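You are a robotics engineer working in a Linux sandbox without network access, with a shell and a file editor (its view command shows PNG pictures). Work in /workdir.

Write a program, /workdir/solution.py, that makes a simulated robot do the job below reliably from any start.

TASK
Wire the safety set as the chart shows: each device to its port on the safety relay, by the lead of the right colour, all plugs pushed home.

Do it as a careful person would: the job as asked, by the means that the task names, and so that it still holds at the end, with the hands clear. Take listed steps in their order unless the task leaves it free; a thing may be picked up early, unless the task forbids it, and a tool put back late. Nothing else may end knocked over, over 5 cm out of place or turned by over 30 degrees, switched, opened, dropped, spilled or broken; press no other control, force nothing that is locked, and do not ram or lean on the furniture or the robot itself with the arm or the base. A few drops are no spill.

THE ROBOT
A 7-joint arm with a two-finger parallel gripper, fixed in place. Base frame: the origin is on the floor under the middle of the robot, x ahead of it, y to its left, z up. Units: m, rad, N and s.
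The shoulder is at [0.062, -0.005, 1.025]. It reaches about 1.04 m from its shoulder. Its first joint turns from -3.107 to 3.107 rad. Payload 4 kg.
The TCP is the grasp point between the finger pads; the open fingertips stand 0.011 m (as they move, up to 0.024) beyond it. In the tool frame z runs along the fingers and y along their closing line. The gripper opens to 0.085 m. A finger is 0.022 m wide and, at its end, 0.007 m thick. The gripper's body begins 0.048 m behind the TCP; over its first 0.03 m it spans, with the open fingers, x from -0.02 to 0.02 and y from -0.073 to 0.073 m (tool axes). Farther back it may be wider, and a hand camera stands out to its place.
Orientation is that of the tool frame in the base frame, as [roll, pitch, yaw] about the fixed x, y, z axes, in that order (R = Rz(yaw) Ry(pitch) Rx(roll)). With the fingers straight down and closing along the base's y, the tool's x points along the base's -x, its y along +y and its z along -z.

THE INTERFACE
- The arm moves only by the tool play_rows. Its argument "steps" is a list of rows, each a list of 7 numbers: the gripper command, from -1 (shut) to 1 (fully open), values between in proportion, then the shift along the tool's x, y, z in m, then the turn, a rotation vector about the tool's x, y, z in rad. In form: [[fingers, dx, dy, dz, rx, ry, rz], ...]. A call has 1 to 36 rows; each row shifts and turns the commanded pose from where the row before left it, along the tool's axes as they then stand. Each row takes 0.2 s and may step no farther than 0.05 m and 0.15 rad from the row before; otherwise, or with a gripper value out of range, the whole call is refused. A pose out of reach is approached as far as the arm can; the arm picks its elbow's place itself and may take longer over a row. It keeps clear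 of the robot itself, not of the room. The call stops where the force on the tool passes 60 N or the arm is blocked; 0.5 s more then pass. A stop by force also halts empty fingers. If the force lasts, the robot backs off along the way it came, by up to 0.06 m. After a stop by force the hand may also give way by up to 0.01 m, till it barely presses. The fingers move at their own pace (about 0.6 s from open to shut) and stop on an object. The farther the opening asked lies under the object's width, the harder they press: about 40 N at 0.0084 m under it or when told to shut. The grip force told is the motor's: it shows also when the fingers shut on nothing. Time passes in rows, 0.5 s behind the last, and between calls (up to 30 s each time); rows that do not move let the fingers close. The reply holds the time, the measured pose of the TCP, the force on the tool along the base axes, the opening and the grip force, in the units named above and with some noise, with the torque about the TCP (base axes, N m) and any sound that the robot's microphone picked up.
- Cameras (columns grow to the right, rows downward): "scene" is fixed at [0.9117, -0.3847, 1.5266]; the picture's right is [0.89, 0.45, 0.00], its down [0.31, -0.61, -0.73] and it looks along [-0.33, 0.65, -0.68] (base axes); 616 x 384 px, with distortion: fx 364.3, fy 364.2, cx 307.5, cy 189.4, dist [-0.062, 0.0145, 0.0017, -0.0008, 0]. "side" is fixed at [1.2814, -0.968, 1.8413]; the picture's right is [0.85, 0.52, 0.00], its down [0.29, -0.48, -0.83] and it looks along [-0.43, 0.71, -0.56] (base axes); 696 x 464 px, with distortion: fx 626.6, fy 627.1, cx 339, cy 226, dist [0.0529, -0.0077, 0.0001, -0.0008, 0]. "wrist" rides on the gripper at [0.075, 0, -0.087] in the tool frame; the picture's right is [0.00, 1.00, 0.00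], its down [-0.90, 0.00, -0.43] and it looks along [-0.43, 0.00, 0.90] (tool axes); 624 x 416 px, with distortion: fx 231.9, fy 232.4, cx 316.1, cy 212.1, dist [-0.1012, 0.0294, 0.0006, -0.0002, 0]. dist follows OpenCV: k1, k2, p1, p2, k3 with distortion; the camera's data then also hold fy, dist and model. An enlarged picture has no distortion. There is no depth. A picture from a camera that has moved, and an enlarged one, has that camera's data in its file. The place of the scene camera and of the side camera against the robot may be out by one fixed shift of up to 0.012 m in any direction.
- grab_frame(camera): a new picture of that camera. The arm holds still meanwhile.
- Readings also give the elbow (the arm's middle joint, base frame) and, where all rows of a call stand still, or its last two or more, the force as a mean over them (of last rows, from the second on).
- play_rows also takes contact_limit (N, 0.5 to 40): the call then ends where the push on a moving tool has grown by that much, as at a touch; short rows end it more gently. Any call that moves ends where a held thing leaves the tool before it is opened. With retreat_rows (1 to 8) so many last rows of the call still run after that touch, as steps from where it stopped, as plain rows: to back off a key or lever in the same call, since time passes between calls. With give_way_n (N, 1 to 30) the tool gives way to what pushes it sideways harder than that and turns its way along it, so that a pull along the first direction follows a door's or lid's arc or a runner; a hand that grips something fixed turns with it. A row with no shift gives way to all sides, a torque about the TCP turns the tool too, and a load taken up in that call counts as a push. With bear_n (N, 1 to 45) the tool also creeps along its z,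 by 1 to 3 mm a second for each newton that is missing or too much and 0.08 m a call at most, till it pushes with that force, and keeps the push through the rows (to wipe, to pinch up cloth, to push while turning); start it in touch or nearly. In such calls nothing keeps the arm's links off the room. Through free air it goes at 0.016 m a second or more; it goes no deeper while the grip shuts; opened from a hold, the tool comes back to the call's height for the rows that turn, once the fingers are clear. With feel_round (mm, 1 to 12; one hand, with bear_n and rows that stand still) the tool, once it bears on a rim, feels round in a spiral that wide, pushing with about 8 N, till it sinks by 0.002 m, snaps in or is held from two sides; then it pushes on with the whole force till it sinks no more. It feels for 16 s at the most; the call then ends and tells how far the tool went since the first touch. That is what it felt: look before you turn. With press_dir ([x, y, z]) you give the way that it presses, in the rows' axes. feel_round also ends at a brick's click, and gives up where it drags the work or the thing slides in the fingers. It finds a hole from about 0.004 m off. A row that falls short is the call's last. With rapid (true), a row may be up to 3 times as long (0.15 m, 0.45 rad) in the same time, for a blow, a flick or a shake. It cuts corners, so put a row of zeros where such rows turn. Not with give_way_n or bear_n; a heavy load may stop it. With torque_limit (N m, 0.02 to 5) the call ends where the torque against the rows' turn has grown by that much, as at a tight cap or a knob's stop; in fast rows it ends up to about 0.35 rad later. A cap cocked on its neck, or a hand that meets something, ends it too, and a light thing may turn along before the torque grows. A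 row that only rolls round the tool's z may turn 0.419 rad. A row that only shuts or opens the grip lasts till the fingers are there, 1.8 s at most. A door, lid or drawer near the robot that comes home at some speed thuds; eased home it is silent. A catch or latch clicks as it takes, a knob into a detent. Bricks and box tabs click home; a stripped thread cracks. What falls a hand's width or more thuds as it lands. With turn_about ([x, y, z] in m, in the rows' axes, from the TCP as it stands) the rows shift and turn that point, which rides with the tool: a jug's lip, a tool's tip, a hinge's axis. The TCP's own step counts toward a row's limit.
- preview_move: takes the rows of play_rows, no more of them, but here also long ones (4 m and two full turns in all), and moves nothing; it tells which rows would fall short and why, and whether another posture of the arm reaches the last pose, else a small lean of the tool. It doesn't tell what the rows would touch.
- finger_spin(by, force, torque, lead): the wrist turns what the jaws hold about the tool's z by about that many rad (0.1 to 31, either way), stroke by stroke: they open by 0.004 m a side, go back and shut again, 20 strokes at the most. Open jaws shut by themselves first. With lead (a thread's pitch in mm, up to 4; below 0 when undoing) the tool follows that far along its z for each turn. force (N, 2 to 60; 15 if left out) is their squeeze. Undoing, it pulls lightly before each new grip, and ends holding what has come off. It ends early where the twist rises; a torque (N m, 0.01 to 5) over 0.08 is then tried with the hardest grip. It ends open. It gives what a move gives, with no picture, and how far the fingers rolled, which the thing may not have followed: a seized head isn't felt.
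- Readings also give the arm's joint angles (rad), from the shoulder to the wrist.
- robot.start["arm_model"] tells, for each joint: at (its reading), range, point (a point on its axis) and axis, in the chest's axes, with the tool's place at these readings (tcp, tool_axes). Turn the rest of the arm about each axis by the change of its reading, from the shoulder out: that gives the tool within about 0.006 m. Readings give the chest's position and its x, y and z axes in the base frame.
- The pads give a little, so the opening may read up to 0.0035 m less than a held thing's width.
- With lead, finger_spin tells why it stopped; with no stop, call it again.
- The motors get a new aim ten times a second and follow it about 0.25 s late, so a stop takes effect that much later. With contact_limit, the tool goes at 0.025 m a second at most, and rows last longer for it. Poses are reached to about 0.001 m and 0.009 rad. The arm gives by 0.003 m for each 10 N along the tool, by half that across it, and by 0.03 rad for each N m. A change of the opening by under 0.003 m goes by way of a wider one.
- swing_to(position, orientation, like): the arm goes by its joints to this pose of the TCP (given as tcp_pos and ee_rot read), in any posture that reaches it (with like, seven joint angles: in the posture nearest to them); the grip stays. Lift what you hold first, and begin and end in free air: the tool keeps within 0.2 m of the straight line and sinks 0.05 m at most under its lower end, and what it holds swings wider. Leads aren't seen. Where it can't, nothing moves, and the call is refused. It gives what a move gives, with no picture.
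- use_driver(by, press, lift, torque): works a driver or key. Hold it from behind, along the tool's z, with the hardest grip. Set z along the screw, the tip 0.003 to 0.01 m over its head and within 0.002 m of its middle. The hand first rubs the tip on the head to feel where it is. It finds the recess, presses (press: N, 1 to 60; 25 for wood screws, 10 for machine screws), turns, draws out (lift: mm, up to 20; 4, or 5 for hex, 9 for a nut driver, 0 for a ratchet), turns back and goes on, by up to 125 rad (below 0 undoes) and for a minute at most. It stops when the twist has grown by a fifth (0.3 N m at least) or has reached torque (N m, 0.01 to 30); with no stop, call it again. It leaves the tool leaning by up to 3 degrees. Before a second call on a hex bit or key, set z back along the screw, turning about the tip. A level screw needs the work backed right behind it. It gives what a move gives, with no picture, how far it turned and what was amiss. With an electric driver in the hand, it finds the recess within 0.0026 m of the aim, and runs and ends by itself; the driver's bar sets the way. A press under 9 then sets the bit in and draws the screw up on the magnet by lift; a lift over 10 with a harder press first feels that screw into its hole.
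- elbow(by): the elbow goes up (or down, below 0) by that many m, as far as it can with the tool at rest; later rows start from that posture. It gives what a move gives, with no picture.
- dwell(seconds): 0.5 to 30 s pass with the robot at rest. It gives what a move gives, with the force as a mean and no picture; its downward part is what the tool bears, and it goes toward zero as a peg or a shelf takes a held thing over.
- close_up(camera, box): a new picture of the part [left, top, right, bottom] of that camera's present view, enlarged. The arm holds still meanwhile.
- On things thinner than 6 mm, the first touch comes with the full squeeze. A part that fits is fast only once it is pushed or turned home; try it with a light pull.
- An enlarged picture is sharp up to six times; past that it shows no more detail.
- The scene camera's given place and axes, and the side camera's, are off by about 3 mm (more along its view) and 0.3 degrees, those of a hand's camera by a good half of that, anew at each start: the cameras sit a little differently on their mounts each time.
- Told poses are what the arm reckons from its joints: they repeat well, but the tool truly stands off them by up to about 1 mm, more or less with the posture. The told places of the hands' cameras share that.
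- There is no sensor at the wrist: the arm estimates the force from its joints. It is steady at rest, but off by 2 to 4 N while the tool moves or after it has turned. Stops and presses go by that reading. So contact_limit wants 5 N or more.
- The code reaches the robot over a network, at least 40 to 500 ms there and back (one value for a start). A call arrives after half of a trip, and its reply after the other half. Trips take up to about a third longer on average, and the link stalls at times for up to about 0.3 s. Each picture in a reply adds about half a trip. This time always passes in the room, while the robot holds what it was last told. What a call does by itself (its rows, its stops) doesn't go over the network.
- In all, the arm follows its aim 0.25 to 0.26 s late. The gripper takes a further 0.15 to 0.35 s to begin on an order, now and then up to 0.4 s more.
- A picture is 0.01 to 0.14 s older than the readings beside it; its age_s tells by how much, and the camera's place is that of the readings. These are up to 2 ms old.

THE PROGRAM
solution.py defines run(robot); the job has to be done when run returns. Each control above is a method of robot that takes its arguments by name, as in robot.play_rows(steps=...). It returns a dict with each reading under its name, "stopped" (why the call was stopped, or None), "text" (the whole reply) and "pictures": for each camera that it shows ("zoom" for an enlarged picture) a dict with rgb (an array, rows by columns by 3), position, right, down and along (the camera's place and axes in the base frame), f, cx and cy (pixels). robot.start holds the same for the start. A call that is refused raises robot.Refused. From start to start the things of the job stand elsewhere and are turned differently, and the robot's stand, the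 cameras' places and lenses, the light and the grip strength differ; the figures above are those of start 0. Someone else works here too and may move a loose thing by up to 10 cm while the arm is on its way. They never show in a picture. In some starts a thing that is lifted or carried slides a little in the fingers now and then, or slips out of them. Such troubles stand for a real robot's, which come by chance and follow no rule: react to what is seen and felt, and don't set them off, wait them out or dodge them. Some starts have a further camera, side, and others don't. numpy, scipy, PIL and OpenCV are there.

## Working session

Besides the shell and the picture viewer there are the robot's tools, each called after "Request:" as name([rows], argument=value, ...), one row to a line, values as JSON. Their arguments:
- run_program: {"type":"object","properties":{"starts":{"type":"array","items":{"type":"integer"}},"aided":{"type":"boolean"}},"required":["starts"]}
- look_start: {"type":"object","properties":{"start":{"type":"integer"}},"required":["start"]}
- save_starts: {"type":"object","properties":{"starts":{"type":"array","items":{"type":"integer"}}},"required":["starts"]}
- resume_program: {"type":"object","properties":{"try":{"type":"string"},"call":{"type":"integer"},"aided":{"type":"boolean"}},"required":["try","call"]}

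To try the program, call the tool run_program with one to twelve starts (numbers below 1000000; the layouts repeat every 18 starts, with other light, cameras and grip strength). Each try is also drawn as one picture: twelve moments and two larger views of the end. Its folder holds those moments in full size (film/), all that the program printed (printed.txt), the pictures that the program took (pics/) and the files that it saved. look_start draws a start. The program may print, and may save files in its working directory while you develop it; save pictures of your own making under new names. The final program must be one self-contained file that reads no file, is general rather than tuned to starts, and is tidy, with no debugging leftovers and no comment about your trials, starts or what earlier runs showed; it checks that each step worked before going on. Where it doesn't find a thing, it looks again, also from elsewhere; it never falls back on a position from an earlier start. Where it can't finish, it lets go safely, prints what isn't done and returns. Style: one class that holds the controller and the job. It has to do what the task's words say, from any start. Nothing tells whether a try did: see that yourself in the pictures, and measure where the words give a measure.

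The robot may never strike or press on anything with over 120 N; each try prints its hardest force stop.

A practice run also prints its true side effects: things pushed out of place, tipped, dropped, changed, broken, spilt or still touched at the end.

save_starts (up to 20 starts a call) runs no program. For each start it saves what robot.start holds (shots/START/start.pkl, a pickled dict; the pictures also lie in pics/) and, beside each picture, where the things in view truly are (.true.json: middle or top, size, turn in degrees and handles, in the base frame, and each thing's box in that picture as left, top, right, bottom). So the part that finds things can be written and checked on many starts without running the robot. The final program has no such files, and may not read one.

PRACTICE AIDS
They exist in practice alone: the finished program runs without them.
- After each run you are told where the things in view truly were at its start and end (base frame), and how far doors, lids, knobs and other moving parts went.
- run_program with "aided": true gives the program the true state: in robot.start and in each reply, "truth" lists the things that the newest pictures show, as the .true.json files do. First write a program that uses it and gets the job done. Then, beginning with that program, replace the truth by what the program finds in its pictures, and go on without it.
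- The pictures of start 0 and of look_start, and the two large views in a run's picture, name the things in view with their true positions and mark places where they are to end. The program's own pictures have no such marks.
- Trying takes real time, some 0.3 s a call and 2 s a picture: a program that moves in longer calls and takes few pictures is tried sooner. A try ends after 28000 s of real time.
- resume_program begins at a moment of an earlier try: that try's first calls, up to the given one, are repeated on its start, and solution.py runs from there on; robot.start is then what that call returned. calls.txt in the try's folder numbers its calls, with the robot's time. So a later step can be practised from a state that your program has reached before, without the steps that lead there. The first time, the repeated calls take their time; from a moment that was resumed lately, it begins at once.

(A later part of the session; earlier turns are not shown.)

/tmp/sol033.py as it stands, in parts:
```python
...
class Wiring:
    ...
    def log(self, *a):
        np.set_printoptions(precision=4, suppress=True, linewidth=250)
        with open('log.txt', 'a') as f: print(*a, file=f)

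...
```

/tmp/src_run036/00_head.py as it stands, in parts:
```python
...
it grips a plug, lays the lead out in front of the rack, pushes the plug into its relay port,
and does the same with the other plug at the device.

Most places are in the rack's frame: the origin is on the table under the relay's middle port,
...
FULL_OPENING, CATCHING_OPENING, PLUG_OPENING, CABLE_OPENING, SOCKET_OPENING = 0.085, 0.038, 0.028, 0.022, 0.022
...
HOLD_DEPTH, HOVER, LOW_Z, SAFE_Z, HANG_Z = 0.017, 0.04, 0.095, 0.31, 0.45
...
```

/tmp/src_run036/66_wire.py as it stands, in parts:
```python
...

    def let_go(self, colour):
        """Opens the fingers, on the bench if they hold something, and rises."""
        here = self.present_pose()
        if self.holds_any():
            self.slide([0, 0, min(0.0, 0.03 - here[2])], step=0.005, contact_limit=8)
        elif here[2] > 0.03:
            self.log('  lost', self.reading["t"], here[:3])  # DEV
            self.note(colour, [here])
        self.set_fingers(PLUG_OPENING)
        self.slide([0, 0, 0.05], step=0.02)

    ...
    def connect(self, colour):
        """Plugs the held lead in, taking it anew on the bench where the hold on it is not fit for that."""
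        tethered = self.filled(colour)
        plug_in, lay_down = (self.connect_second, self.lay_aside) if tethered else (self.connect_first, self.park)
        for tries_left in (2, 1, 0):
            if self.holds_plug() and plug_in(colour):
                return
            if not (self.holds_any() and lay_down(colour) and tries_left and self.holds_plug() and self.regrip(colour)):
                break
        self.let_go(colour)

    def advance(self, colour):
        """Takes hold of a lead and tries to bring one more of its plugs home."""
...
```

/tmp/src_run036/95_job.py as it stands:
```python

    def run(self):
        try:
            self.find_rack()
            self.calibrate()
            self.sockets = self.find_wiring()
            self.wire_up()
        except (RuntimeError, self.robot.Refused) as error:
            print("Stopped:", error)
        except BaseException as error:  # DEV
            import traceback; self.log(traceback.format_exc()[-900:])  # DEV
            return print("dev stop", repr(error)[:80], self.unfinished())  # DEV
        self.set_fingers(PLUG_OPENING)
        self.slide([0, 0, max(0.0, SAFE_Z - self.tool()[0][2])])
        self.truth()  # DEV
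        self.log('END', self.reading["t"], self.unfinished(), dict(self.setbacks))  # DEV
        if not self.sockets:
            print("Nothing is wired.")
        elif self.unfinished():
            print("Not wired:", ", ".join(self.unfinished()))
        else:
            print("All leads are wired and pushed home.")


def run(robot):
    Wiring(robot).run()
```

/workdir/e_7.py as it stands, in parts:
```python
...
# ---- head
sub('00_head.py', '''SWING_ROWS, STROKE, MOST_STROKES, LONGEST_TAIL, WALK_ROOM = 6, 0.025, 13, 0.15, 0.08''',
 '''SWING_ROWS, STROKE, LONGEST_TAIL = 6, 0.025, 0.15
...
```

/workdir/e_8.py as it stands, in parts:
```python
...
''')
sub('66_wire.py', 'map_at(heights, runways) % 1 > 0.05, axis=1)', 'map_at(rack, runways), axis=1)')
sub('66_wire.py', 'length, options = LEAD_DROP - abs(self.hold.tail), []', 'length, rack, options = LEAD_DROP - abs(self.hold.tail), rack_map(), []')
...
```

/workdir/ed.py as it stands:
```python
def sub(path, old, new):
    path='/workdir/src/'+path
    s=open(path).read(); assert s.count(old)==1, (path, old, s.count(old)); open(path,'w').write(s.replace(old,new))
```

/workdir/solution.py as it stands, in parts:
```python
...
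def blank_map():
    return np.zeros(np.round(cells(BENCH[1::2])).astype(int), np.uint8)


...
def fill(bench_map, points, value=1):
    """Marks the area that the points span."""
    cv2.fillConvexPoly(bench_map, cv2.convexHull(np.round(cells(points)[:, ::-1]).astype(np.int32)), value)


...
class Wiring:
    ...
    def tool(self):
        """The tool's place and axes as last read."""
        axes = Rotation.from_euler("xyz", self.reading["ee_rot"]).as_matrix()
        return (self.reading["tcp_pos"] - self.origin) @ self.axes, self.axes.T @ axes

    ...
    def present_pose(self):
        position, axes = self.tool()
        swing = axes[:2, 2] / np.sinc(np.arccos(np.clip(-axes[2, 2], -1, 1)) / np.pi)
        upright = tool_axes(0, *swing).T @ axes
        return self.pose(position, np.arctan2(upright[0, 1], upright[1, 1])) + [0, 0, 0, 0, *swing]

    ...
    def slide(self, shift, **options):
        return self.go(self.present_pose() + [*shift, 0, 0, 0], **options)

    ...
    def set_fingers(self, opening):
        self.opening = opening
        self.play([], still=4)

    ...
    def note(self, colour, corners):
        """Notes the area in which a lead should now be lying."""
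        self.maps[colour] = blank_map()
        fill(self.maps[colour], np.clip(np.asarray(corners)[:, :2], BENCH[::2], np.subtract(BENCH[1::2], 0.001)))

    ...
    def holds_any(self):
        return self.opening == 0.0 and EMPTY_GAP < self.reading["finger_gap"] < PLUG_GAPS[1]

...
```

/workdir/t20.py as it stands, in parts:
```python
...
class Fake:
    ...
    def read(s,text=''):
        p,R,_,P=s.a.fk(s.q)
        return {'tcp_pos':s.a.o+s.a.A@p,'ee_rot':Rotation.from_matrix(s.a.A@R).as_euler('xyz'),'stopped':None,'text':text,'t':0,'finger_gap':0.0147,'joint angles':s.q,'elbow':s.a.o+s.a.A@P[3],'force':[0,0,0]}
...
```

View /workdir/runs/036_start386/film.png

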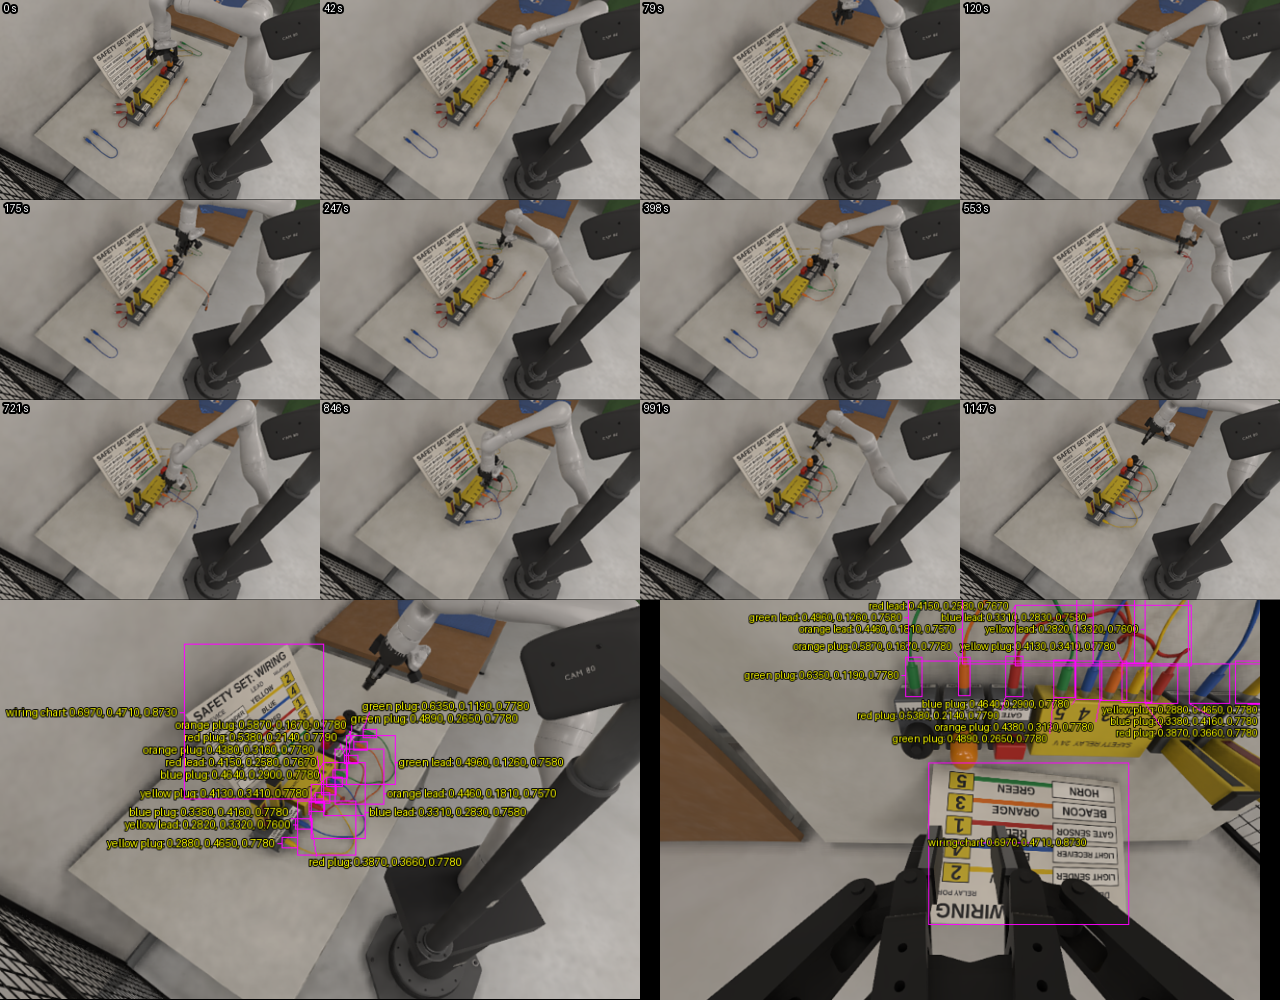

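```bash
cd /workdir && python3 - <<'E'
from ed import sub
sub('66_wire.py', '''    def let_go(self, colour):
        """Opens the fingers, on the bench if they hold something, and rises."""
        here = self.present_pose()
        if self.holds_any():
            self.slide([0, 0, min(0.0, 0.03 - here[2])], step=0.005, contact_limit=8)
        elif here[2] > 0.03:
            self.log('  lost', self.reading["t"], here[:3])  # DEV
            self.note(colour, [here])
        self.set_fingers(PLUG_OPENING)
''', '''    def let_go(self):
        """Opens the fingers, on the bench if they hold something, and rises."""
        if self.holds_any():
            self.slide([0, 0, min(0.0, 0.03 - self.tool()[0][2])], step=0.005, contact_limit=8)
        self.set_fingers(PLUG_OPENING)
''')
sub('66_wire.py', '''                break
        self.let_go(colour)
''', '''                break
        if not self.holds_any() and self.tool()[0][2] > 0.03:
            self.log('  lost', self.reading["t"], self.tool()[0])  # DEV
            self.note(colour, [self.tool()[0]])
        self.let_go()
''')
sub('95_job.py' if 'def run(self)' in open('src/95_job.py').read() else '66_wire.py', '''        self.set_fingers(PLUG_OPENING)
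        self.slide([0, 0, max(0.0, SAFE_Z''', '''        self.let_go()
        self.slide([0, 0, max(0.0, SAFE_Z''')
sub('00_head.py', '''and does the same with the other plug at the device.
''', '''and does the same with the other plug at the device. A lead that lies out of the fingers' way or is
sliding is caught by its cable first. Every plug is looked at once it is in, and all again at the end.
''')
E
grep -n "let_go" src/*.py; cat src/95_job.py; ./build.sh final && python3 chk.py 120 | tail -5; python3 -c "import ast,sys; ast.parse(open('solution.py').read())"; sed -n 1,12p solution.py; grep -n "^\s*#" solution.py | cut -c1-150
```

```text
src/66_wire.py:27:    def let_go(self):
src/66_wire.py:207:        self.let_go()
src/95_job.py:13:        self.let_go()

    def run(self):
        try:
            self.find_rack()
            self.calibrate()
            self.sockets = self.find_wiring()
            self.wire_up()
        except (RuntimeError, self.robot.Refused) as error:
            print("Stopped:", error)
        except BaseException as error:  # DEV
            import traceback; self.log(traceback.format_exc()[-900:])  # DEV
            return print("dev stop", repr(error)[:80], self.unfinished())  # DEV
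        self.let_go()
        self.slide([0, 0, max(0.0, SAFE_Z - self.tool()[0][2])])
        self.truth()  # DEV
        self.log('END', self.reading["t"], self.unfinished(), dict(self.setbacks))  # DEV
        if not self.sockets:
            print("Nothing is wired.")
        elif self.unfinished():
            print("Not wired:", ", ".join(self.unfinished()))
        else:
            print("All leads are wired and pushed home.")


def run(robot):
    Wiring(robot).run()
unused local turn in connect_second
unused globals set()
undefined attrs set()
unused set()
long lines []
"""Wires the safety set as its chart shows.

The program finds the rack of devices, reads the chart, and then takes the leads one by one:
it grips a plug, lays the lead out in front of the rack, pushes the plug into its relay port,
and does the same with the other plug at the device. A lead that lies out of the fingers' way or is
sliding is caught by its cable first. Every plug is looked at once it is in, and all again at the end.

Most places are in the rack's frame: the origin is on the table under the relay's middle port,
x points into the rack, y along it to the left and z up. Lengths are in metres.
"""
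from collections import Counter, namedtuple
from itertools import product
20:# The rack: sockets along its face, and its parts as boxes (x0, x1, y0, y1, top).
36:# The chart: a leaning board with a row for each device (name, coloured bar, port number).
41:# A plug, measured forwards from the middle of its coloured body, and its cable.
46:# The arm, and the hand as boxes in the tool frame (x0, x1, half width, whether it widens with the opening, z0, z1).
58:# Finger openings, the gaps read on nothing and on a plug's body, and heights of the TCP.
67:# How far a plug may seem to stand out when it is home, and how far when it stays in its socket without having clicked.
70:# Seconds from a look over the bench, and from a look from just above a lead, till the fingers are down.
77:# A grip on a plug or a stretch of cable, with the fingers swung along it (tilt) and across it (roll).
78:# The fingertips stay above the bench by floor. The nearest plug is tail away along the cable, counted below zero
79:# where the grip only serves to carry the lead. The lead curls back on the left (1) or right (-1), and most of it
80:# lies at the angle lie from the part's heading; the plugs of a carried lead point off that line by the angle veer.
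81:# Once taken, the grip holds the part at a depth beyond the TCP.
85:# A place on a cable, with the length along it to a plug, the direction towards that, and how far it bends on the way.
89:# ---------------------------------------------------------------- geometry
158:# ---------------------------------------------------------------- colours
184:# ---------------------------------------------------------------- the rack
244:# ---------------------------------------------------------------- the chart
327:# ---------------------------------------------------------------- maps of the bench, a cell to the millimetre
381:# ---------------------------------------------------------------- plugs and cables
484:        # Fingers hide the sides of a held plug; its faint tip is only sought once the rest is placed.
520:# ---------------------------------------------------------------- room for the hand
593:# ---------------------------------------------------------------- grips and their costs
685:    # ------------------------------------------------------------ frames and pictures
730:    # ------------------------------------------------------------ motion
870:    # ------------------------------------------------------------ finding the rack
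965:    # ------------------------------------------------------------ keeping track of the leads
1059:    # ------------------------------------------------------------ gripping a lead
1251:    # ------------------------------------------------------------ laying a lead out
1339:    # ------------------------------------------------------------ plugging in
1418:    # ------------------------------------------------------------ the job
1468:        # A lead that lies before the rack, or has no room to spare beyond the others' sockets, comes early.
1472:        # Lifting a lead may set one that it touches sliding, and that had better be the nearer of the two.
```

```bash
cd /workdir && python3 - <<'E'
from ed import sub
sub('00_head.py', '''it grips a plug, lays the lead out in front of the rack, pushes the plug into its relay port,
and does the same with the other plug at the device. A lead that lies out of the fingers' way or is
sliding is caught by its cable first. Every plug is looked at once it is in, and all again at the end.
''', '''it grips a plug, lays the lead out in front of the rack, pushes the plug into its relay port or
its device, and then brings the other plug home. A lead that is sliding, or whose plugs can't be
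gripped, is taken by its cable first. Each plug is looked at once it is in, and all again at the end.
''')
sub('00_head.py', "the origin is on the table under", "the origin is on the bench under")
E
./build.sh final && python3 chk.py 120 | tail -4 && cp solution.py /tmp/final037.py && cp -r src /tmp/src_run037 && md5sum solution.py
```

```text
unused globals set()
undefined attrs set()
unused set()
long lines []
29d68b32397c5334d56f36d5ae8f1b7c  solution.py
```

Request:
run_program(starts=[405,406,407,408,409,410,411,412,413,414,415,416])

```text
start 405: the program ran to its end; ended at 1055 s after 489 calls; force stops 0; side effects: none; picture: runs/037_start405/film.png
truly, at the start (base frame, m): yellow lead middle [0.588, -0.383, 0.743]; yellow plug middle [0.703, -0.387, 0.748], turned -111.0 degrees; yellow plug middle [0.684, -0.438, 0.748], turned -111.0 degrees; blue lead middle [0.442, 0.413, 0.743]; blue plug middle [0.551, 0.442, 0.748], turned -84.0 degrees; blue plug middle [0.552, 0.389, 0.748], turned -92.0 degrees; red lead middle [0.482, 0.314, 0.743]; red plug middle [0.596, 0.304, 0.748], turned -105.0 degrees; red plug middle [0.576, 0.253, 0.748], turned -111.0 degrees; orange lead middle [0.372, -0.006, 0.743]; orange plug middle [0.377, 0.189, 0.748], turned 174.0 degrees; orange plug middle [0.37, -0.202, 0.748], turned 4.0 degrees; green lead middle [0.365, -0.497, 0.743]; green plug middle [0.478, -0.482, 0.748], turned -97.0 degrees; green plug middle [0.471, -0.537, 0.748], turned -97.0 degrees; wiring chart middle [0.736, 0.029, 0.873], turned -93.0 degrees
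truly, at the end (base frame, m): yellow lead middle [0.384, 0.081, 0.761]; yellow plug middle [0.483, 0.175, 0.778], turned -90.0 degrees; yellow plug middle [0.483, -0.001, 0.778], turned -90.0 degrees; blue lead middle [0.384, 0.016, 0.758]; blue plug middle [0.483, 0.105, 0.778], turned -90.0 degrees; blue plug middle [0.483, -0.073, 0.778], turned -90.0 degrees; red lead middle [0.391, -0.073, 0.758]; red plug middle [0.482, 0.035, 0.778], turned -90.0 degrees; red plug middle [0.483, -0.179, 0.778], turned -90.0 degrees; orange lead middle [0.394, -0.139, 0.756]; orange plug middle [0.483, -0.037, 0.778], turned 90.0 degrees; orange plug middle [0.483, -0.247, 0.778], turned -112.0 degrees; green lead middle [0.389, -0.214, 0.759]; green plug middle [0.483, -0.109, 0.778], turned -90.0 degrees; green plug middle [0.483, -0.315, 0.778], turned -90.0 degrees; wiring chart middle [0.736, 0.029, 0.873], turned -93.0 degrees
All leads are wired and pushed home.

start 406: the program ran to its end; ended at 1087 s after 507 calls; force stops 0; side effects: none; picture: runs/037_start406/film.png
truly, at the start (base frame, m): yellow lead middle [0.588, 0.128, 0.743]; yellow plug middle [0.635, 0.23, 0.748], turned -39.0 degrees; yellow plug middle [0.678, 0.195, 0.748], turned -39.0 degrees; blue lead middle [0.18, 0.755, 0.743]; blue plug middle [0.272, 0.816, 0.748], turned -65.0 degrees; blue plug middle [0.295, 0.766, 0.748], turned -65.0 degrees; red lead middle [0.103, 0.596, 0.743]; red plug middle [0.146, 0.7, 0.748], turned -37.0 degrees; red plug middle [0.19, 0.667, 0.748], turned -37.0 degrees; orange lead middle [0.368, 0.332, 0.743]; orange plug middle [0.231, 0.472, 0.748], turned -141.0 degrees; orange plug middle [0.507, 0.194, 0.748], turned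 50.0 degrees; green lead middle [0.701, 0.054, 0.743]; green plug middle [0.742, 0.16, 0.748], turned -36.0 degrees; green plug middle [0.787, 0.128, 0.748], turned -36.0 degrees; wiring chart middle [0.696, 0.549, 0.873], turned -37.0 degrees
truly, at the end (base frame, m): yellow lead middle [0.212, 0.472, 0.762]; yellow plug middle [0.218, 0.607, 0.778], turned -45.0 degrees; yellow plug middle [0.342, 0.482, 0.778], turned -45.0 degrees; blue lead middle [0.256, 0.43, 0.759]; blue plug middle [0.267, 0.557, 0.778], turned -45.0 degrees; blue plug middle [0.393, 0.431, 0.778], turned -45.0 degrees; red lead middle [0.361, 0.411, 0.766]; red plug middle [0.317, 0.508, 0.778], turned 135.0 degrees; red plug middle [0.468, 0.356, 0.778], turned 135.0 degrees; orange lead middle [0.378, 0.318, 0.756]; orange plug middle [0.516, 0.308, 0.778], turned 135.0 degrees; orange plug middle [0.368, 0.457, 0.778], turned 136.0 degrees; green lead middle [0.424, 0.268, 0.759]; green plug middle [0.419, 0.406, 0.778], turned -45.0 degrees; green plug middle [0.564, 0.26, 0.778], turned -45.0 degrees; wiring chart middle [0.696, 0.549, 0.873], turned -37.0 degrees
All leads are wired and pushed home.

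start 407: the program ran to its end; ended at 727 s after 362 calls; force stops 0; side effects: none; picture: runs/037_start407/film.png
truly, at the start (base frame, m): yellow lead middle [0.551, -0.478, 0.743]; yellow plug middle [0.666, -0.469, 0.748], turned -105.0 degrees; yellow plug middle [0.652, -0.522, 0.748], turned -105.0 degrees; blue lead middle [0.452, 0.354, 0.743]; blue plug middle [0.564, 0.339, 0.748], turned -111.0 degrees; blue plug middle [0.544, 0.288, 0.748], turned -111.0 degrees; red lead middle [0.581, 0.152, 0.743]; red plug middle [0.66, 0.227, 0.748], turned -55.0 degrees; red plug middle [0.692, 0.182, 0.748], turned -55.0 degrees; orange lead middle [0.377, -0.098, 0.743]; orange plug middle [0.39, 0.098, 0.748], turned 171.0 degrees; orange plug middle [0.367, -0.293, 0.748], turned 2.0 degrees; green lead middle [0.349, -0.611, 0.743]; green plug middle [0.454, -0.57, 0.748], turned -83.0 degrees; green plug middle [0.461, -0.625, 0.748], turned -83.0 degrees; wiring chart middle [0.792, -0.159, 0.873], turned -107.0 degrees
truly, at the end (base frame, m): yellow lead middle [0.384, -0.02, 0.761]; yellow plug middle [0.483, 0.075, 0.778], turned -90.0 degrees; yellow plug middle [0.483, -0.101, 0.778], turned -90.0 degrees; blue lead middle [0.384, -0.084, 0.759]; blue plug middle [0.483, 0.005, 0.778], turned -90.0 degrees; blue plug middle [0.483, -0.173, 0.778], turned -90.0 degrees; red lead middle [0.392, -0.17, 0.757]; red plug middle [0.483, -0.065, 0.778], turned -90.0 degrees; red plug middle [0.483, -0.279, 0.778], turned -90.0 degrees; orange lead middle [0.392, -0.245, 0.756]; orange plug middle [0.483, -0.347, 0.778], turned 90.0 degrees; orange plug middle [0.483, -0.137, 0.778], turned 90.0 degrees; green lead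 middle [0.389, -0.31, 0.759]; green plug middle [0.483, -0.209, 0.778], turned -90.0 degrees; green plug middle [0.483, -0.415, 0.778], turned -90.0 degrees; wiring chart middle [0.792, -0.159, 0.873], turned -107.0 degrees
All leads are wired and pushed home.

start 408: the program ran to its end; ended at 789 s after 434 calls; force stops 0; side effects: none; picture: runs/037_start408/film.png
truly, at the start (base frame, m): yellow lead middle [0.624, 0.196, 0.743]; yellow plug middle [0.699, 0.281, 0.748], turned -56.0 degrees; yellow plug middle [0.73, 0.235, 0.748], turned -56.0 degrees; blue lead middle [-0.006, 0.674, 0.743]; blue plug middle [0.036, 0.779, 0.748], turned -36.0 degrees; blue plug middle [0.081, 0.747, 0.748], turned -36.0 degrees; red lead middle [0.192, 0.714, 0.743]; red plug middle [0.225, 0.823, 0.748], turned -31.0 degrees; red plug middle [0.273, 0.794, 0.748], turned -31.0 degrees; orange lead middle [0.301, 0.425, 0.743]; orange plug middle [0.193, 0.589, 0.748], turned -152.0 degrees; orange plug middle [0.41, 0.263, 0.748], turned 39.0 degrees; green lead middle [0.723, 0.093, 0.743]; green plug middle [0.772, 0.196, 0.748], turned -40.0 degrees; green plug middle [0.815, 0.16, 0.748], turned -40.0 degrees
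truly, at the end (base frame, m): yellow lead middle [0.212, 0.473, 0.761]; yellow plug middle [0.218, 0.607, 0.778], turned -45.0 degrees; yellow plug middle [0.342, 0.482, 0.778], turned -45.0 degrees; blue lead middle [0.26, 0.425, 0.758]; blue plug middle [0.267, 0.557, 0.778], turned -45.0 degrees; blue plug middle [0.393, 0.431, 0.778], turned -45.0 degrees; red lead middle [0.328, 0.368, 0.757]; red plug middle [0.317, 0.508, 0.778], turned -45.0 degrees; red plug middle [0.468, 0.356, 0.778], turned -45.0 degrees; orange lead middle [0.376, 0.321, 0.756]; orange plug middle [0.368, 0.457, 0.778], turned -44.0 degrees; orange plug middle [0.516, 0.308, 0.778], turned 135.0 degrees; green lead middle [0.426, 0.265, 0.758]; green plug middle [0.419, 0.406, 0.778], turned -45.0 degrees; green plug middle [0.564, 0.26, 0.778], turned -45.0 degrees; wiring chart middle [0.715, 0.562, 0.873], turned -28.0 degrees
All leads are wired and pushed home.

start 409: the program ran to its end; ended at 946 s after 485 calls; force stops 0; side effects: none; picture: runs/037_start409/film.png
truly, at the start (base frame, m): yellow lead middle [0.666, 0.196, 0.743]; yellow plug middle [0.752, 0.272, 0.748], turned -67.0 degrees; yellow plug middle [0.773, 0.222, 0.748], turned -67.0 degrees; blue lead middle [0.127, 0.766, 0.743]; blue plug middle [0.202, 0.851, 0.748], turned -56.0 degrees; blue plug middle [0.233, 0.805, 0.748], turned -56.0 degrees; red lead middle [0.151, 0.551, 0.743]; red plug middle [0.158, 0.664, 0.748], turned -18.0 degrees; red plug middle [0.211, 0.647, 0.748], turned -18.0 degrees; orange lead middle [0.311, 0.333, 0.743]; orange plug middle [0.149, 0.443, 0.748], turned -129.0 degrees; orange plug middle [0.474, 0.224, 0.748], turned 61.0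 degrees; green lead middle [0.686, -0.05, 0.743]; green plug middle [0.71, 0.061, 0.748], turned -27.0 degrees; green plug middle [0.76, 0.036, 0.748], turned -27.0 degrees
truly, at the end (base frame, m): yellow lead middle [0.226, 0.394, 0.76]; yellow plug middle [0.218, 0.536, 0.778], turned -45.0 degrees; yellow plug middle [0.342, 0.412, 0.778], turned -45.0 degrees; blue lead middle [0.252, 0.368, 0.758]; blue plug middle [0.267, 0.487, 0.778], turned -45.0 degrees; blue plug middle [0.393, 0.361, 0.778], turned -45.0 degrees; red lead middle [0.327, 0.299, 0.757]; red plug middle [0.317, 0.437, 0.778], turned -45.0 degrees; red plug middle [0.468, 0.286, 0.778], turned -45.0 degrees; orange lead middle [0.377, 0.249, 0.755]; orange plug middle [0.367, 0.386, 0.778], turned 134.0 degrees; orange plug middle [0.516, 0.238, 0.778], turned -46.0 degrees; green lead middle [0.423, 0.197, 0.759]; green plug middle [0.419, 0.335, 0.778], turned -45.0 degrees; green plug middle [0.564, 0.19, 0.778], turned -45.0 degrees; wiring chart middle [0.528, 0.609, 0.873], turned -48.0 degrees
All leads are wired and pushed home.

start 410: the program ran to its end; ended at 948 s after 416 calls; force stops 0; side effects: none; picture: runs/037_start410/film.png
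truly, at the start (base frame, m): yellow lead middle [0.647, 0.049, 0.743]; yellow plug middle [0.692, 0.152, 0.748], turned -38.0 degrees; yellow plug middle [0.736, 0.118, 0.748], turned -38.0 degrees; blue lead middle [0.032, 0.653, 0.743]; blue plug middle [0.127, 0.715, 0.748], turned -71.0 degrees; blue plug middle [0.145, 0.662, 0.748], turned -71.0 degrees; red lead middle [0.151, 0.446, 0.743]; red plug middle [0.142, 0.558, 0.748], turned -10.0 degrees; red plug middle [0.197, 0.548, 0.748], turned -10.0 degrees; orange lead middle [0.307, 0.302, 0.743]; orange plug middle [0.143, 0.409, 0.748], turned -128.0 degrees; orange plug middle [0.472, 0.197, 0.748], turned 62.0 degrees; green lead middle [0.662, -0.109, 0.743]; green plug middle [0.685, 0.002, 0.748], turned -26.0 degrees; green plug middle [0.734, -0.022, 0.748], turned -26.0 degrees
truly, at the end (base frame, m): yellow lead middle [0.247, 0.367, 0.76]; yellow plug middle [0.253, 0.501, 0.778], turned -45.0 degrees; yellow plug middle [0.377, 0.376, 0.778], turned -45.0 degrees; blue lead middle [0.295, 0.32, 0.759]; blue plug middle [0.303, 0.451, 0.778], turned -45.0 degrees; blue plug middle [0.428, 0.325, 0.778], turned -45.0 degrees; red lead middle [0.363, 0.261, 0.757]; red plug middle [0.352, 0.402, 0.778], turned -45.0 degrees; red plug middle [0.503, 0.25, 0.778], turned -45.0 degrees; orange lead middle [0.415, 0.211, 0.756]; orange plug middle [0.403, 0.351, 0.778], turned -44.0 degrees; orange plug middle [0.552, 0.202, 0.778], turned 135.0 degrees; green lead middle [0.46, 0.161, 0.759]; green plug middle [0.454, 0.3, 0.778], turned -45.0 degrees; green plug middle [0.6, 0.154, 0.778], turned -45.0 degrees; wiring chart middle [0.755, 0.423, 0.873], turned -58.0 degrees
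All leads are wired and pushed home.

start 411: the program ran to its end; ended at 902 s after 480 calls; force stops 0; side effects: none; picture: runs/037_start411/film.png
truly, at the start (base frame, m): yellow lead middle [0.769, 0.214, 0.745]; yellow plug middle [0.755, 0.321, 0.748], turned -47.0 degrees; yellow plug middle [0.793, 0.281, 0.748], turned -47.0 degrees; blue lead middle [0.146, 0.703, 0.743]; blue plug middle [0.251, 0.746, 0.748], turned -82.0 degrees; blue plug middle [0.259, 0.691, 0.748], turned -82.0 degrees; red lead middle [0.279, 0.628, 0.743]; red plug middle [0.352, 0.713, 0.748], turned -55.0 degrees; red plug middle [0.384, 0.668, 0.748], turned -55.0 degrees; orange lead middle [0.467, 0.245, 0.743]; orange plug middle [0.313, 0.366, 0.748], turned -133.0 degrees; orange plug middle [0.623, 0.127, 0.748], turned 58.0 degrees; green lead middle [0.735, -0.039, 0.743]; green plug middle [0.821, 0.035, 0.748], turned -64.0 degrees; green plug middle [0.846, -0.015, 0.748], turned -64.0 degrees
truly, at the end (base frame, m): yellow lead middle [0.331, 0.368, 0.772]; yellow plug middle [0.324, 0.501, 0.778], turned -45.0 degrees; yellow plug middle [0.448, 0.376, 0.778], turned 139.0 degrees; blue lead middle [0.366, 0.319, 0.758]; blue plug middle [0.373, 0.451, 0.778], turned -45.0 degrees; blue plug middle [0.499, 0.325, 0.778], turned -45.0 degrees; red lead middle [0.434, 0.261, 0.757]; red plug middle [0.423, 0.402, 0.778], turned -45.0 degrees; red plug middle [0.574, 0.25, 0.778], turned -45.0 degrees; orange lead middle [0.483, 0.213, 0.756]; orange plug middle [0.474, 0.351, 0.778], turned -45.0 degrees; orange plug middle [0.622, 0.202, 0.778], turned 137.0 degrees; green lead middle [0.529, 0.163, 0.759]; green plug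 middle [0.525, 0.3, 0.778], turned -45.0 degrees; green plug middle [0.67, 0.154, 0.778], turned -45.0 degrees
solution.py:563: RuntimeWarning: Mean of empty slice.
  return np.argwhere(lead_map).mean(0) / 1000 + BENCH[::2]
  ret = um.true_divide(
All leads are wired and pushed home.

start 412: the program ran to its end; ended at 916 s after 457 calls; force stops 0; side effects: none; picture: runs/037_start412/film.png
truly, at the start (base frame, m): yellow lead middle [0.634, -0.067, 0.745]; yellow plug middle [0.644, 0.046, 0.748], turned -19.0 degrees; yellow plug middle [0.696, 0.028, 0.748], turned -21.0 degrees; blue lead middle [0.137, 0.572, 0.743]; blue plug middle [0.147, 0.685, 0.748], turned -19.0 degrees; blue plug middle [0.199, 0.666, 0.748], turned -19.0 degrees; red lead middle [0.133, 0.435, 0.743]; red plug middle [0.189, 0.533, 0.748], turned -44.0 degrees; red plug middle [0.229, 0.494, 0.748], turned -44.0 degrees; orange lead middle [0.395, 0.251, 0.743]; orange plug middle [0.301, 0.423, 0.748], turned -156.0 degrees; orange plug middle [0.492, 0.081, 0.748], turned 34.0 degrees; green lead middle [0.725, -0.059, 0.743]; green plug middle [0.819, 0.005, 0.748], turned -70.0 degrees; green plug middle [0.838, -0.048, 0.748], turned -71.0 degrees
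truly, at the end (base frame, m): yellow lead middle [0.282, 0.332, 0.76]; yellow plug middle [0.288, 0.465, 0.778], turned -45.0 degrees; yellow plug middle [0.413, 0.341, 0.778], turned -45.0 degrees; blue lead middle [0.335, 0.28, 0.759]; blue plug middle [0.338, 0.416, 0.778], turned -45.0 degrees; blue plug middle [0.464, 0.29, 0.778], turned -45.0 degrees; red lead middle [0.399, 0.226, 0.758]; red plug middle [0.387, 0.366, 0.778], turned -45.0 degrees; red plug middle [0.539, 0.215, 0.778], turned -45.0 degrees; orange lead middle [0.451, 0.174, 0.756]; orange plug middle [0.439, 0.315, 0.778], turned -44.0 degrees; orange plug middle [0.587, 0.167, 0.778], turned 135.0 degrees; green lead middle [0.495, 0.127, 0.763]; green plug middle [0.635, 0.119, 0.778], turned 135.0 degrees; green plug middle [0.489, 0.264, 0.778], turned 135.0 degrees; wiring chart middle [0.732, 0.416, 0.873], turned -54.0 degrees
All leads are wired and pushed home.

start 413: the program ran to its end; ended at 783 s after 420 calls; force stops 0; side effects: none; picture: runs/037_start413/film.png
truly, at the start (base frame, m): yellow lead middle [0.556, -0.387, 0.743]; yellow plug middle [0.669, -0.386, 0.748], turned -104.0 degrees; yellow plug middle [0.656, -0.439, 0.748], turned -104.0 degrees; blue lead middle [0.571, 0.364, 0.743]; blue plug middle [0.667, 0.423, 0.748], turned -73.0 degrees; blue plug middle [0.684, 0.37, 0.748], turned -73.0 degrees; red lead middle [0.577, 0.289, 0.743]; red plug middle [0.687, 0.317, 0.748], turned -90.0 degrees; red plug middle [0.686, 0.261, 0.748], turned -91.0 degrees; orange lead middle [0.386, -0.035, 0.743]; orange plug middle [0.445, 0.152, 0.748], turned 158.0 degrees; orange plug middle [0.33, -0.222, 0.748], turned -12.0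 degrees; green lead middle [0.517, -0.5, 0.743]; green plug middle [0.624, -0.536, 0.748], turned -123.0 degrees; green plug middle [0.594, -0.582, 0.748], turned -123.0 degrees
truly, at the end (base frame, m): yellow lead middle [0.383, 0.085, 0.761]; yellow plug middle [0.482, 0.175, 0.778], turned -90.0 degrees; yellow plug middle [0.483, -0.001, 0.778], turned -90.0 degrees; blue lead middle [0.385, 0.015, 0.758]; blue plug middle [0.483, 0.105, 0.778], turned -90.0 degrees; blue plug middle [0.483, -0.073, 0.778], turned -90.0 degrees; red lead middle [0.392, -0.072, 0.757]; red plug middle [0.483, 0.035, 0.778], turned -90.0 degrees; red plug middle [0.483, -0.179, 0.778], turned -90.0 degrees; orange lead middle [0.392, -0.143, 0.757]; orange plug middle [0.483, -0.247, 0.778], turned 90.0 degrees; orange plug middle [0.483, -0.037, 0.778], turned 91.0 degrees; green lead middle [0.388, -0.211, 0.76]; green plug middle [0.483, -0.109, 0.778], turned -90.0 degrees; green plug middle [0.483, -0.315, 0.778], turned -90.0 degrees; wiring chart middle [0.789, -0.096, 0.873], turned -89.0 degrees
All leads are wired and pushed home.

start 414: the program ran to its end; ended at 1091 s after 487 calls; force stops 0; side effects: none; picture: runs/037_start414/film.png
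truly, at the start (base frame, m): yellow lead middle [0.587, 0.078, 0.743]; yellow plug middle [0.689, 0.126, 0.748], turned -79.0 degrees; yellow plug middle [0.7, 0.072, 0.748], turned -79.0 degrees; blue lead middle [0.224, 0.701, 0.743]; blue plug middle [0.29, 0.793, 0.748], turned -50.0 degrees; blue plug middle [0.326, 0.75, 0.748], turned -50.0 degrees; red lead middle [0.379, 0.609, 0.744]; red plug middle [0.45, 0.668, 0.748], turned -39.0 degrees; red plug middle [0.493, 0.632, 0.748], turned -39.0 degrees; orange lead middle [0.4, 0.344, 0.743]; orange plug middle [0.245, 0.464, 0.748], turned -133.0 degrees; orange plug middle [0.556, 0.226, 0.748], turned 58.0 degrees; green lead middle [0.851, -0.004, 0.743]; green plug middle [0.858, 0.109, 0.748], turned -18.0 degrees; green plug middle [0.91, 0.092, 0.748], turned -18.0 degrees
truly, at the end (base frame, m): yellow lead middle [0.317, 0.367, 0.76]; yellow plug middle [0.324, 0.501, 0.778], turned -45.0 degrees; yellow plug middle [0.448, 0.376, 0.778], turned -45.0 degrees; blue lead middle [0.366, 0.318, 0.758]; blue plug middle [0.373, 0.451, 0.778], turned -45.0 degrees; blue plug middle [0.499, 0.325, 0.778], turned -45.0 degrees; red lead middle [0.438, 0.287, 0.762]; red plug middle [0.574, 0.25, 0.778], turned -45.0 degrees; red plug middle [0.423, 0.402, 0.778], turned -45.0 degrees; orange lead middle [0.484, 0.211, 0.756]; orange plug middle [0.622, 0.202, 0.778], turned 135.0 degrees; orange plug middle [0.474, 0.351, 0.778], turned 135.0 degrees; green lead middle [0.529, 0.163, 0.759]; green plug middle [0.525, 0.3, 0.778], turned -45.0 degrees; green plug middle [0.67, 0.154, 0.778], turned -45.0 degrees; wiring chart middle [0.789, 0.442, 0.873], turned -36.0 degrees
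All leads are wired and pushed home.

start 415: the program ran to its end; ended at 781 s after 423 calls; force stops 0; side effects: none; picture: runs/037_start415/film.png
truly, at the start (base frame, m): yellow lead middle [0.418, -0.279, 0.743]; yellow plug middle [0.531, -0.274, 0.748], turned -102.0 degrees; yellow plug middle [0.52, -0.328, 0.748], turned -102.0 degrees; blue lead middle [0.379, 0.488, 0.743]; blue plug middle [0.493, 0.485, 0.748], turned -106.0 degrees; blue plug middle [0.477, 0.431, 0.748], turned -106.0 degrees; red lead middle [0.53, 0.399, 0.743]; red plug middle [0.644, 0.425, 0.748], turned -103.0 degrees; red plug middle [0.631, 0.371, 0.748], turned -103.0 degrees; orange lead middle [0.388, 0.098, 0.743]; orange plug middle [0.397, 0.293, 0.748], turned 172.0 degrees; orange plug middle [0.382, -0.098, 0.748], turned 3.0 degrees; green lead middle [0.445, -0.492, 0.743]; green plug middle [0.535, -0.423, 0.748], turned -67.0 degrees; green plug middle [0.557, -0.474, 0.748], turned -67.0 degrees
truly, at the end (base frame, m): yellow lead middle [0.384, 0.185, 0.761]; yellow plug middle [0.483, 0.275, 0.778], turned -90.0 degrees; yellow plug middle [0.483, 0.099, 0.778], turned -90.0 degrees; blue lead middle [0.384, 0.115, 0.759]; blue plug middle [0.483, 0.205, 0.778], turned -90.0 degrees; blue plug middle [0.483, 0.027, 0.778], turned -90.0 degrees; red lead middle [0.396, 0.015, 0.759]; red plug middle [0.483, 0.135, 0.778], turned -89.0 degrees; red plug middle [0.483, -0.079, 0.778], turned -90.0 degrees; orange lead middle [0.394, -0.033, 0.756]; orange plug middle [0.483, 0.063, 0.778], turned -90.0 degrees; orange plug middle [0.483, -0.147, 0.778], turned 91.0 degrees; green lead middle [0.388, -0.111, 0.76]; green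 plug middle [0.483, -0.009, 0.778], turned -90.0 degrees; green plug middle [0.483, -0.215, 0.778], turned -90.0 degrees; wiring chart middle [0.777, -0.079, 0.873], turned -94.0 degrees
All leads are wired and pushed home.

start 416: the program ran to its end; ended at 898 s after 462 calls; force stops 0; side effects: none; picture: runs/037_start416/film.png
truly, at the start (base frame, m): yellow lead middle [0.58, -0.416, 0.743]; yellow plug middle [0.678, -0.36, 0.748], turned -74.0 degrees; yellow plug middle [0.693, -0.414, 0.748], turned -75.0 degrees; blue lead middle [0.365, 0.387, 0.743]; blue plug middle [0.476, 0.411, 0.748], turned -92.0 degrees; blue plug middle [0.474, 0.355, 0.748], turned -92.0 degrees; red lead middle [0.559, 0.296, 0.743]; red plug middle [0.667, 0.329, 0.748], turned -87.0 degrees; red plug middle [0.67, 0.274, 0.748], turned -87.0 degrees; orange lead middle [0.387, -0.03, 0.743]; orange plug middle [0.39, 0.166, 0.748], turned 174.0 degrees; orange plug middle [0.387, -0.225, 0.748], turned 5.0 degrees; green lead middle [0.503, -0.485, 0.743]; green plug middle [0.617, -0.494, 0.748], turned -104.0 degrees; green plug middle [0.598, -0.545, 0.748], turned -111.0 degrees; wiring chart middle [0.732, -0.019, 0.873], turned -88.0 degrees
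truly, at the end (base frame, m): yellow lead middle [0.383, 0.085, 0.76]; yellow plug middle [0.482, 0.175, 0.778], turned -90.0 degrees; yellow plug middle [0.483, -0.001, 0.778], turned -90.0 degrees; blue lead middle [0.384, 0.017, 0.758]; blue plug middle [0.483, 0.105, 0.778], turned -90.0 degrees; blue plug middle [0.483, -0.073, 0.778], turned -90.0 degrees; red lead middle [0.392, -0.072, 0.756]; red plug middle [0.483, 0.035, 0.778], turned -90.0 degrees; red plug middle [0.483, -0.179, 0.778], turned -90.0 degrees; orange lead middle [0.393, -0.15, 0.759]; orange plug middle [0.483, -0.037, 0.778], turned -89.0 degrees; orange plug middle [0.483, -0.247, 0.778], turned 92.0 degrees; green lead middle [0.389, -0.212, 0.759]; green plug middle [0.483, -0.109, 0.778], turned -90.0 degrees; green plug middle [0.483, -0.315, 0.778], turned -90.0 degrees; wiring chart middle [0.732, -0.019, 0.873], turned -88.0 degrees
All leads are wired and pushed home.
```

```bash
cd /workdir; ls runs/037_start405/film runs/037_start405/pics | tail -12; python3 - <<'E'
import cv2, numpy as np, glob
import solution as S
m=S.blank_map(); S.fill(m,np.array([[0.0,0.1]])); print('single point',m.sum())
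m=S.blank_map(); S.fill(m,np.array([[0.0,0.1],[0.0,0.1]])); print('same twice',m.sum())
f=sorted(glob.glob('runs/037_start405/pics/*zoom*.png'))[-3:]; print(f)
ims=[cv2.resize(cv2.imread(x),(624,416)) for x in f[-1:]]
f=sorted(glob.glob('runs/037_start411/pics/*zoom*.png'))[-2:-1]; ims+=[cv2.resize(cv2.imread(x),(624,416)) for x in f]
cv2.imwrite('pics/m.png',np.hstack(ims))
E
head -5 runs/037_start411/calls.txt; grep -c . runs/037_start411/calls.txt; ls runs/037_start411/pics | wc -l
```

```text
513_zoom.json
513_zoom.png
519_zoom.json
519_zoom.png
526_zoom.json
526_zoom.png
531_zoom.json
531_zoom.png
536_zoom.json
536_zoom.png
541_zoom.json
541_zoom.png
single point 1
same twice 1
['runs/037_start405/pics/531_zoom.png', 'runs/037_start405/pics/536_zoom.png', 'runs/037_start405/pics/541_zoom.png']
1 2.1 s play_rows
2 6.3 s swing_to
3 16.1 s swing_to
4 17.3 s play_rows
5 19.7 s play_rows
480
274
```

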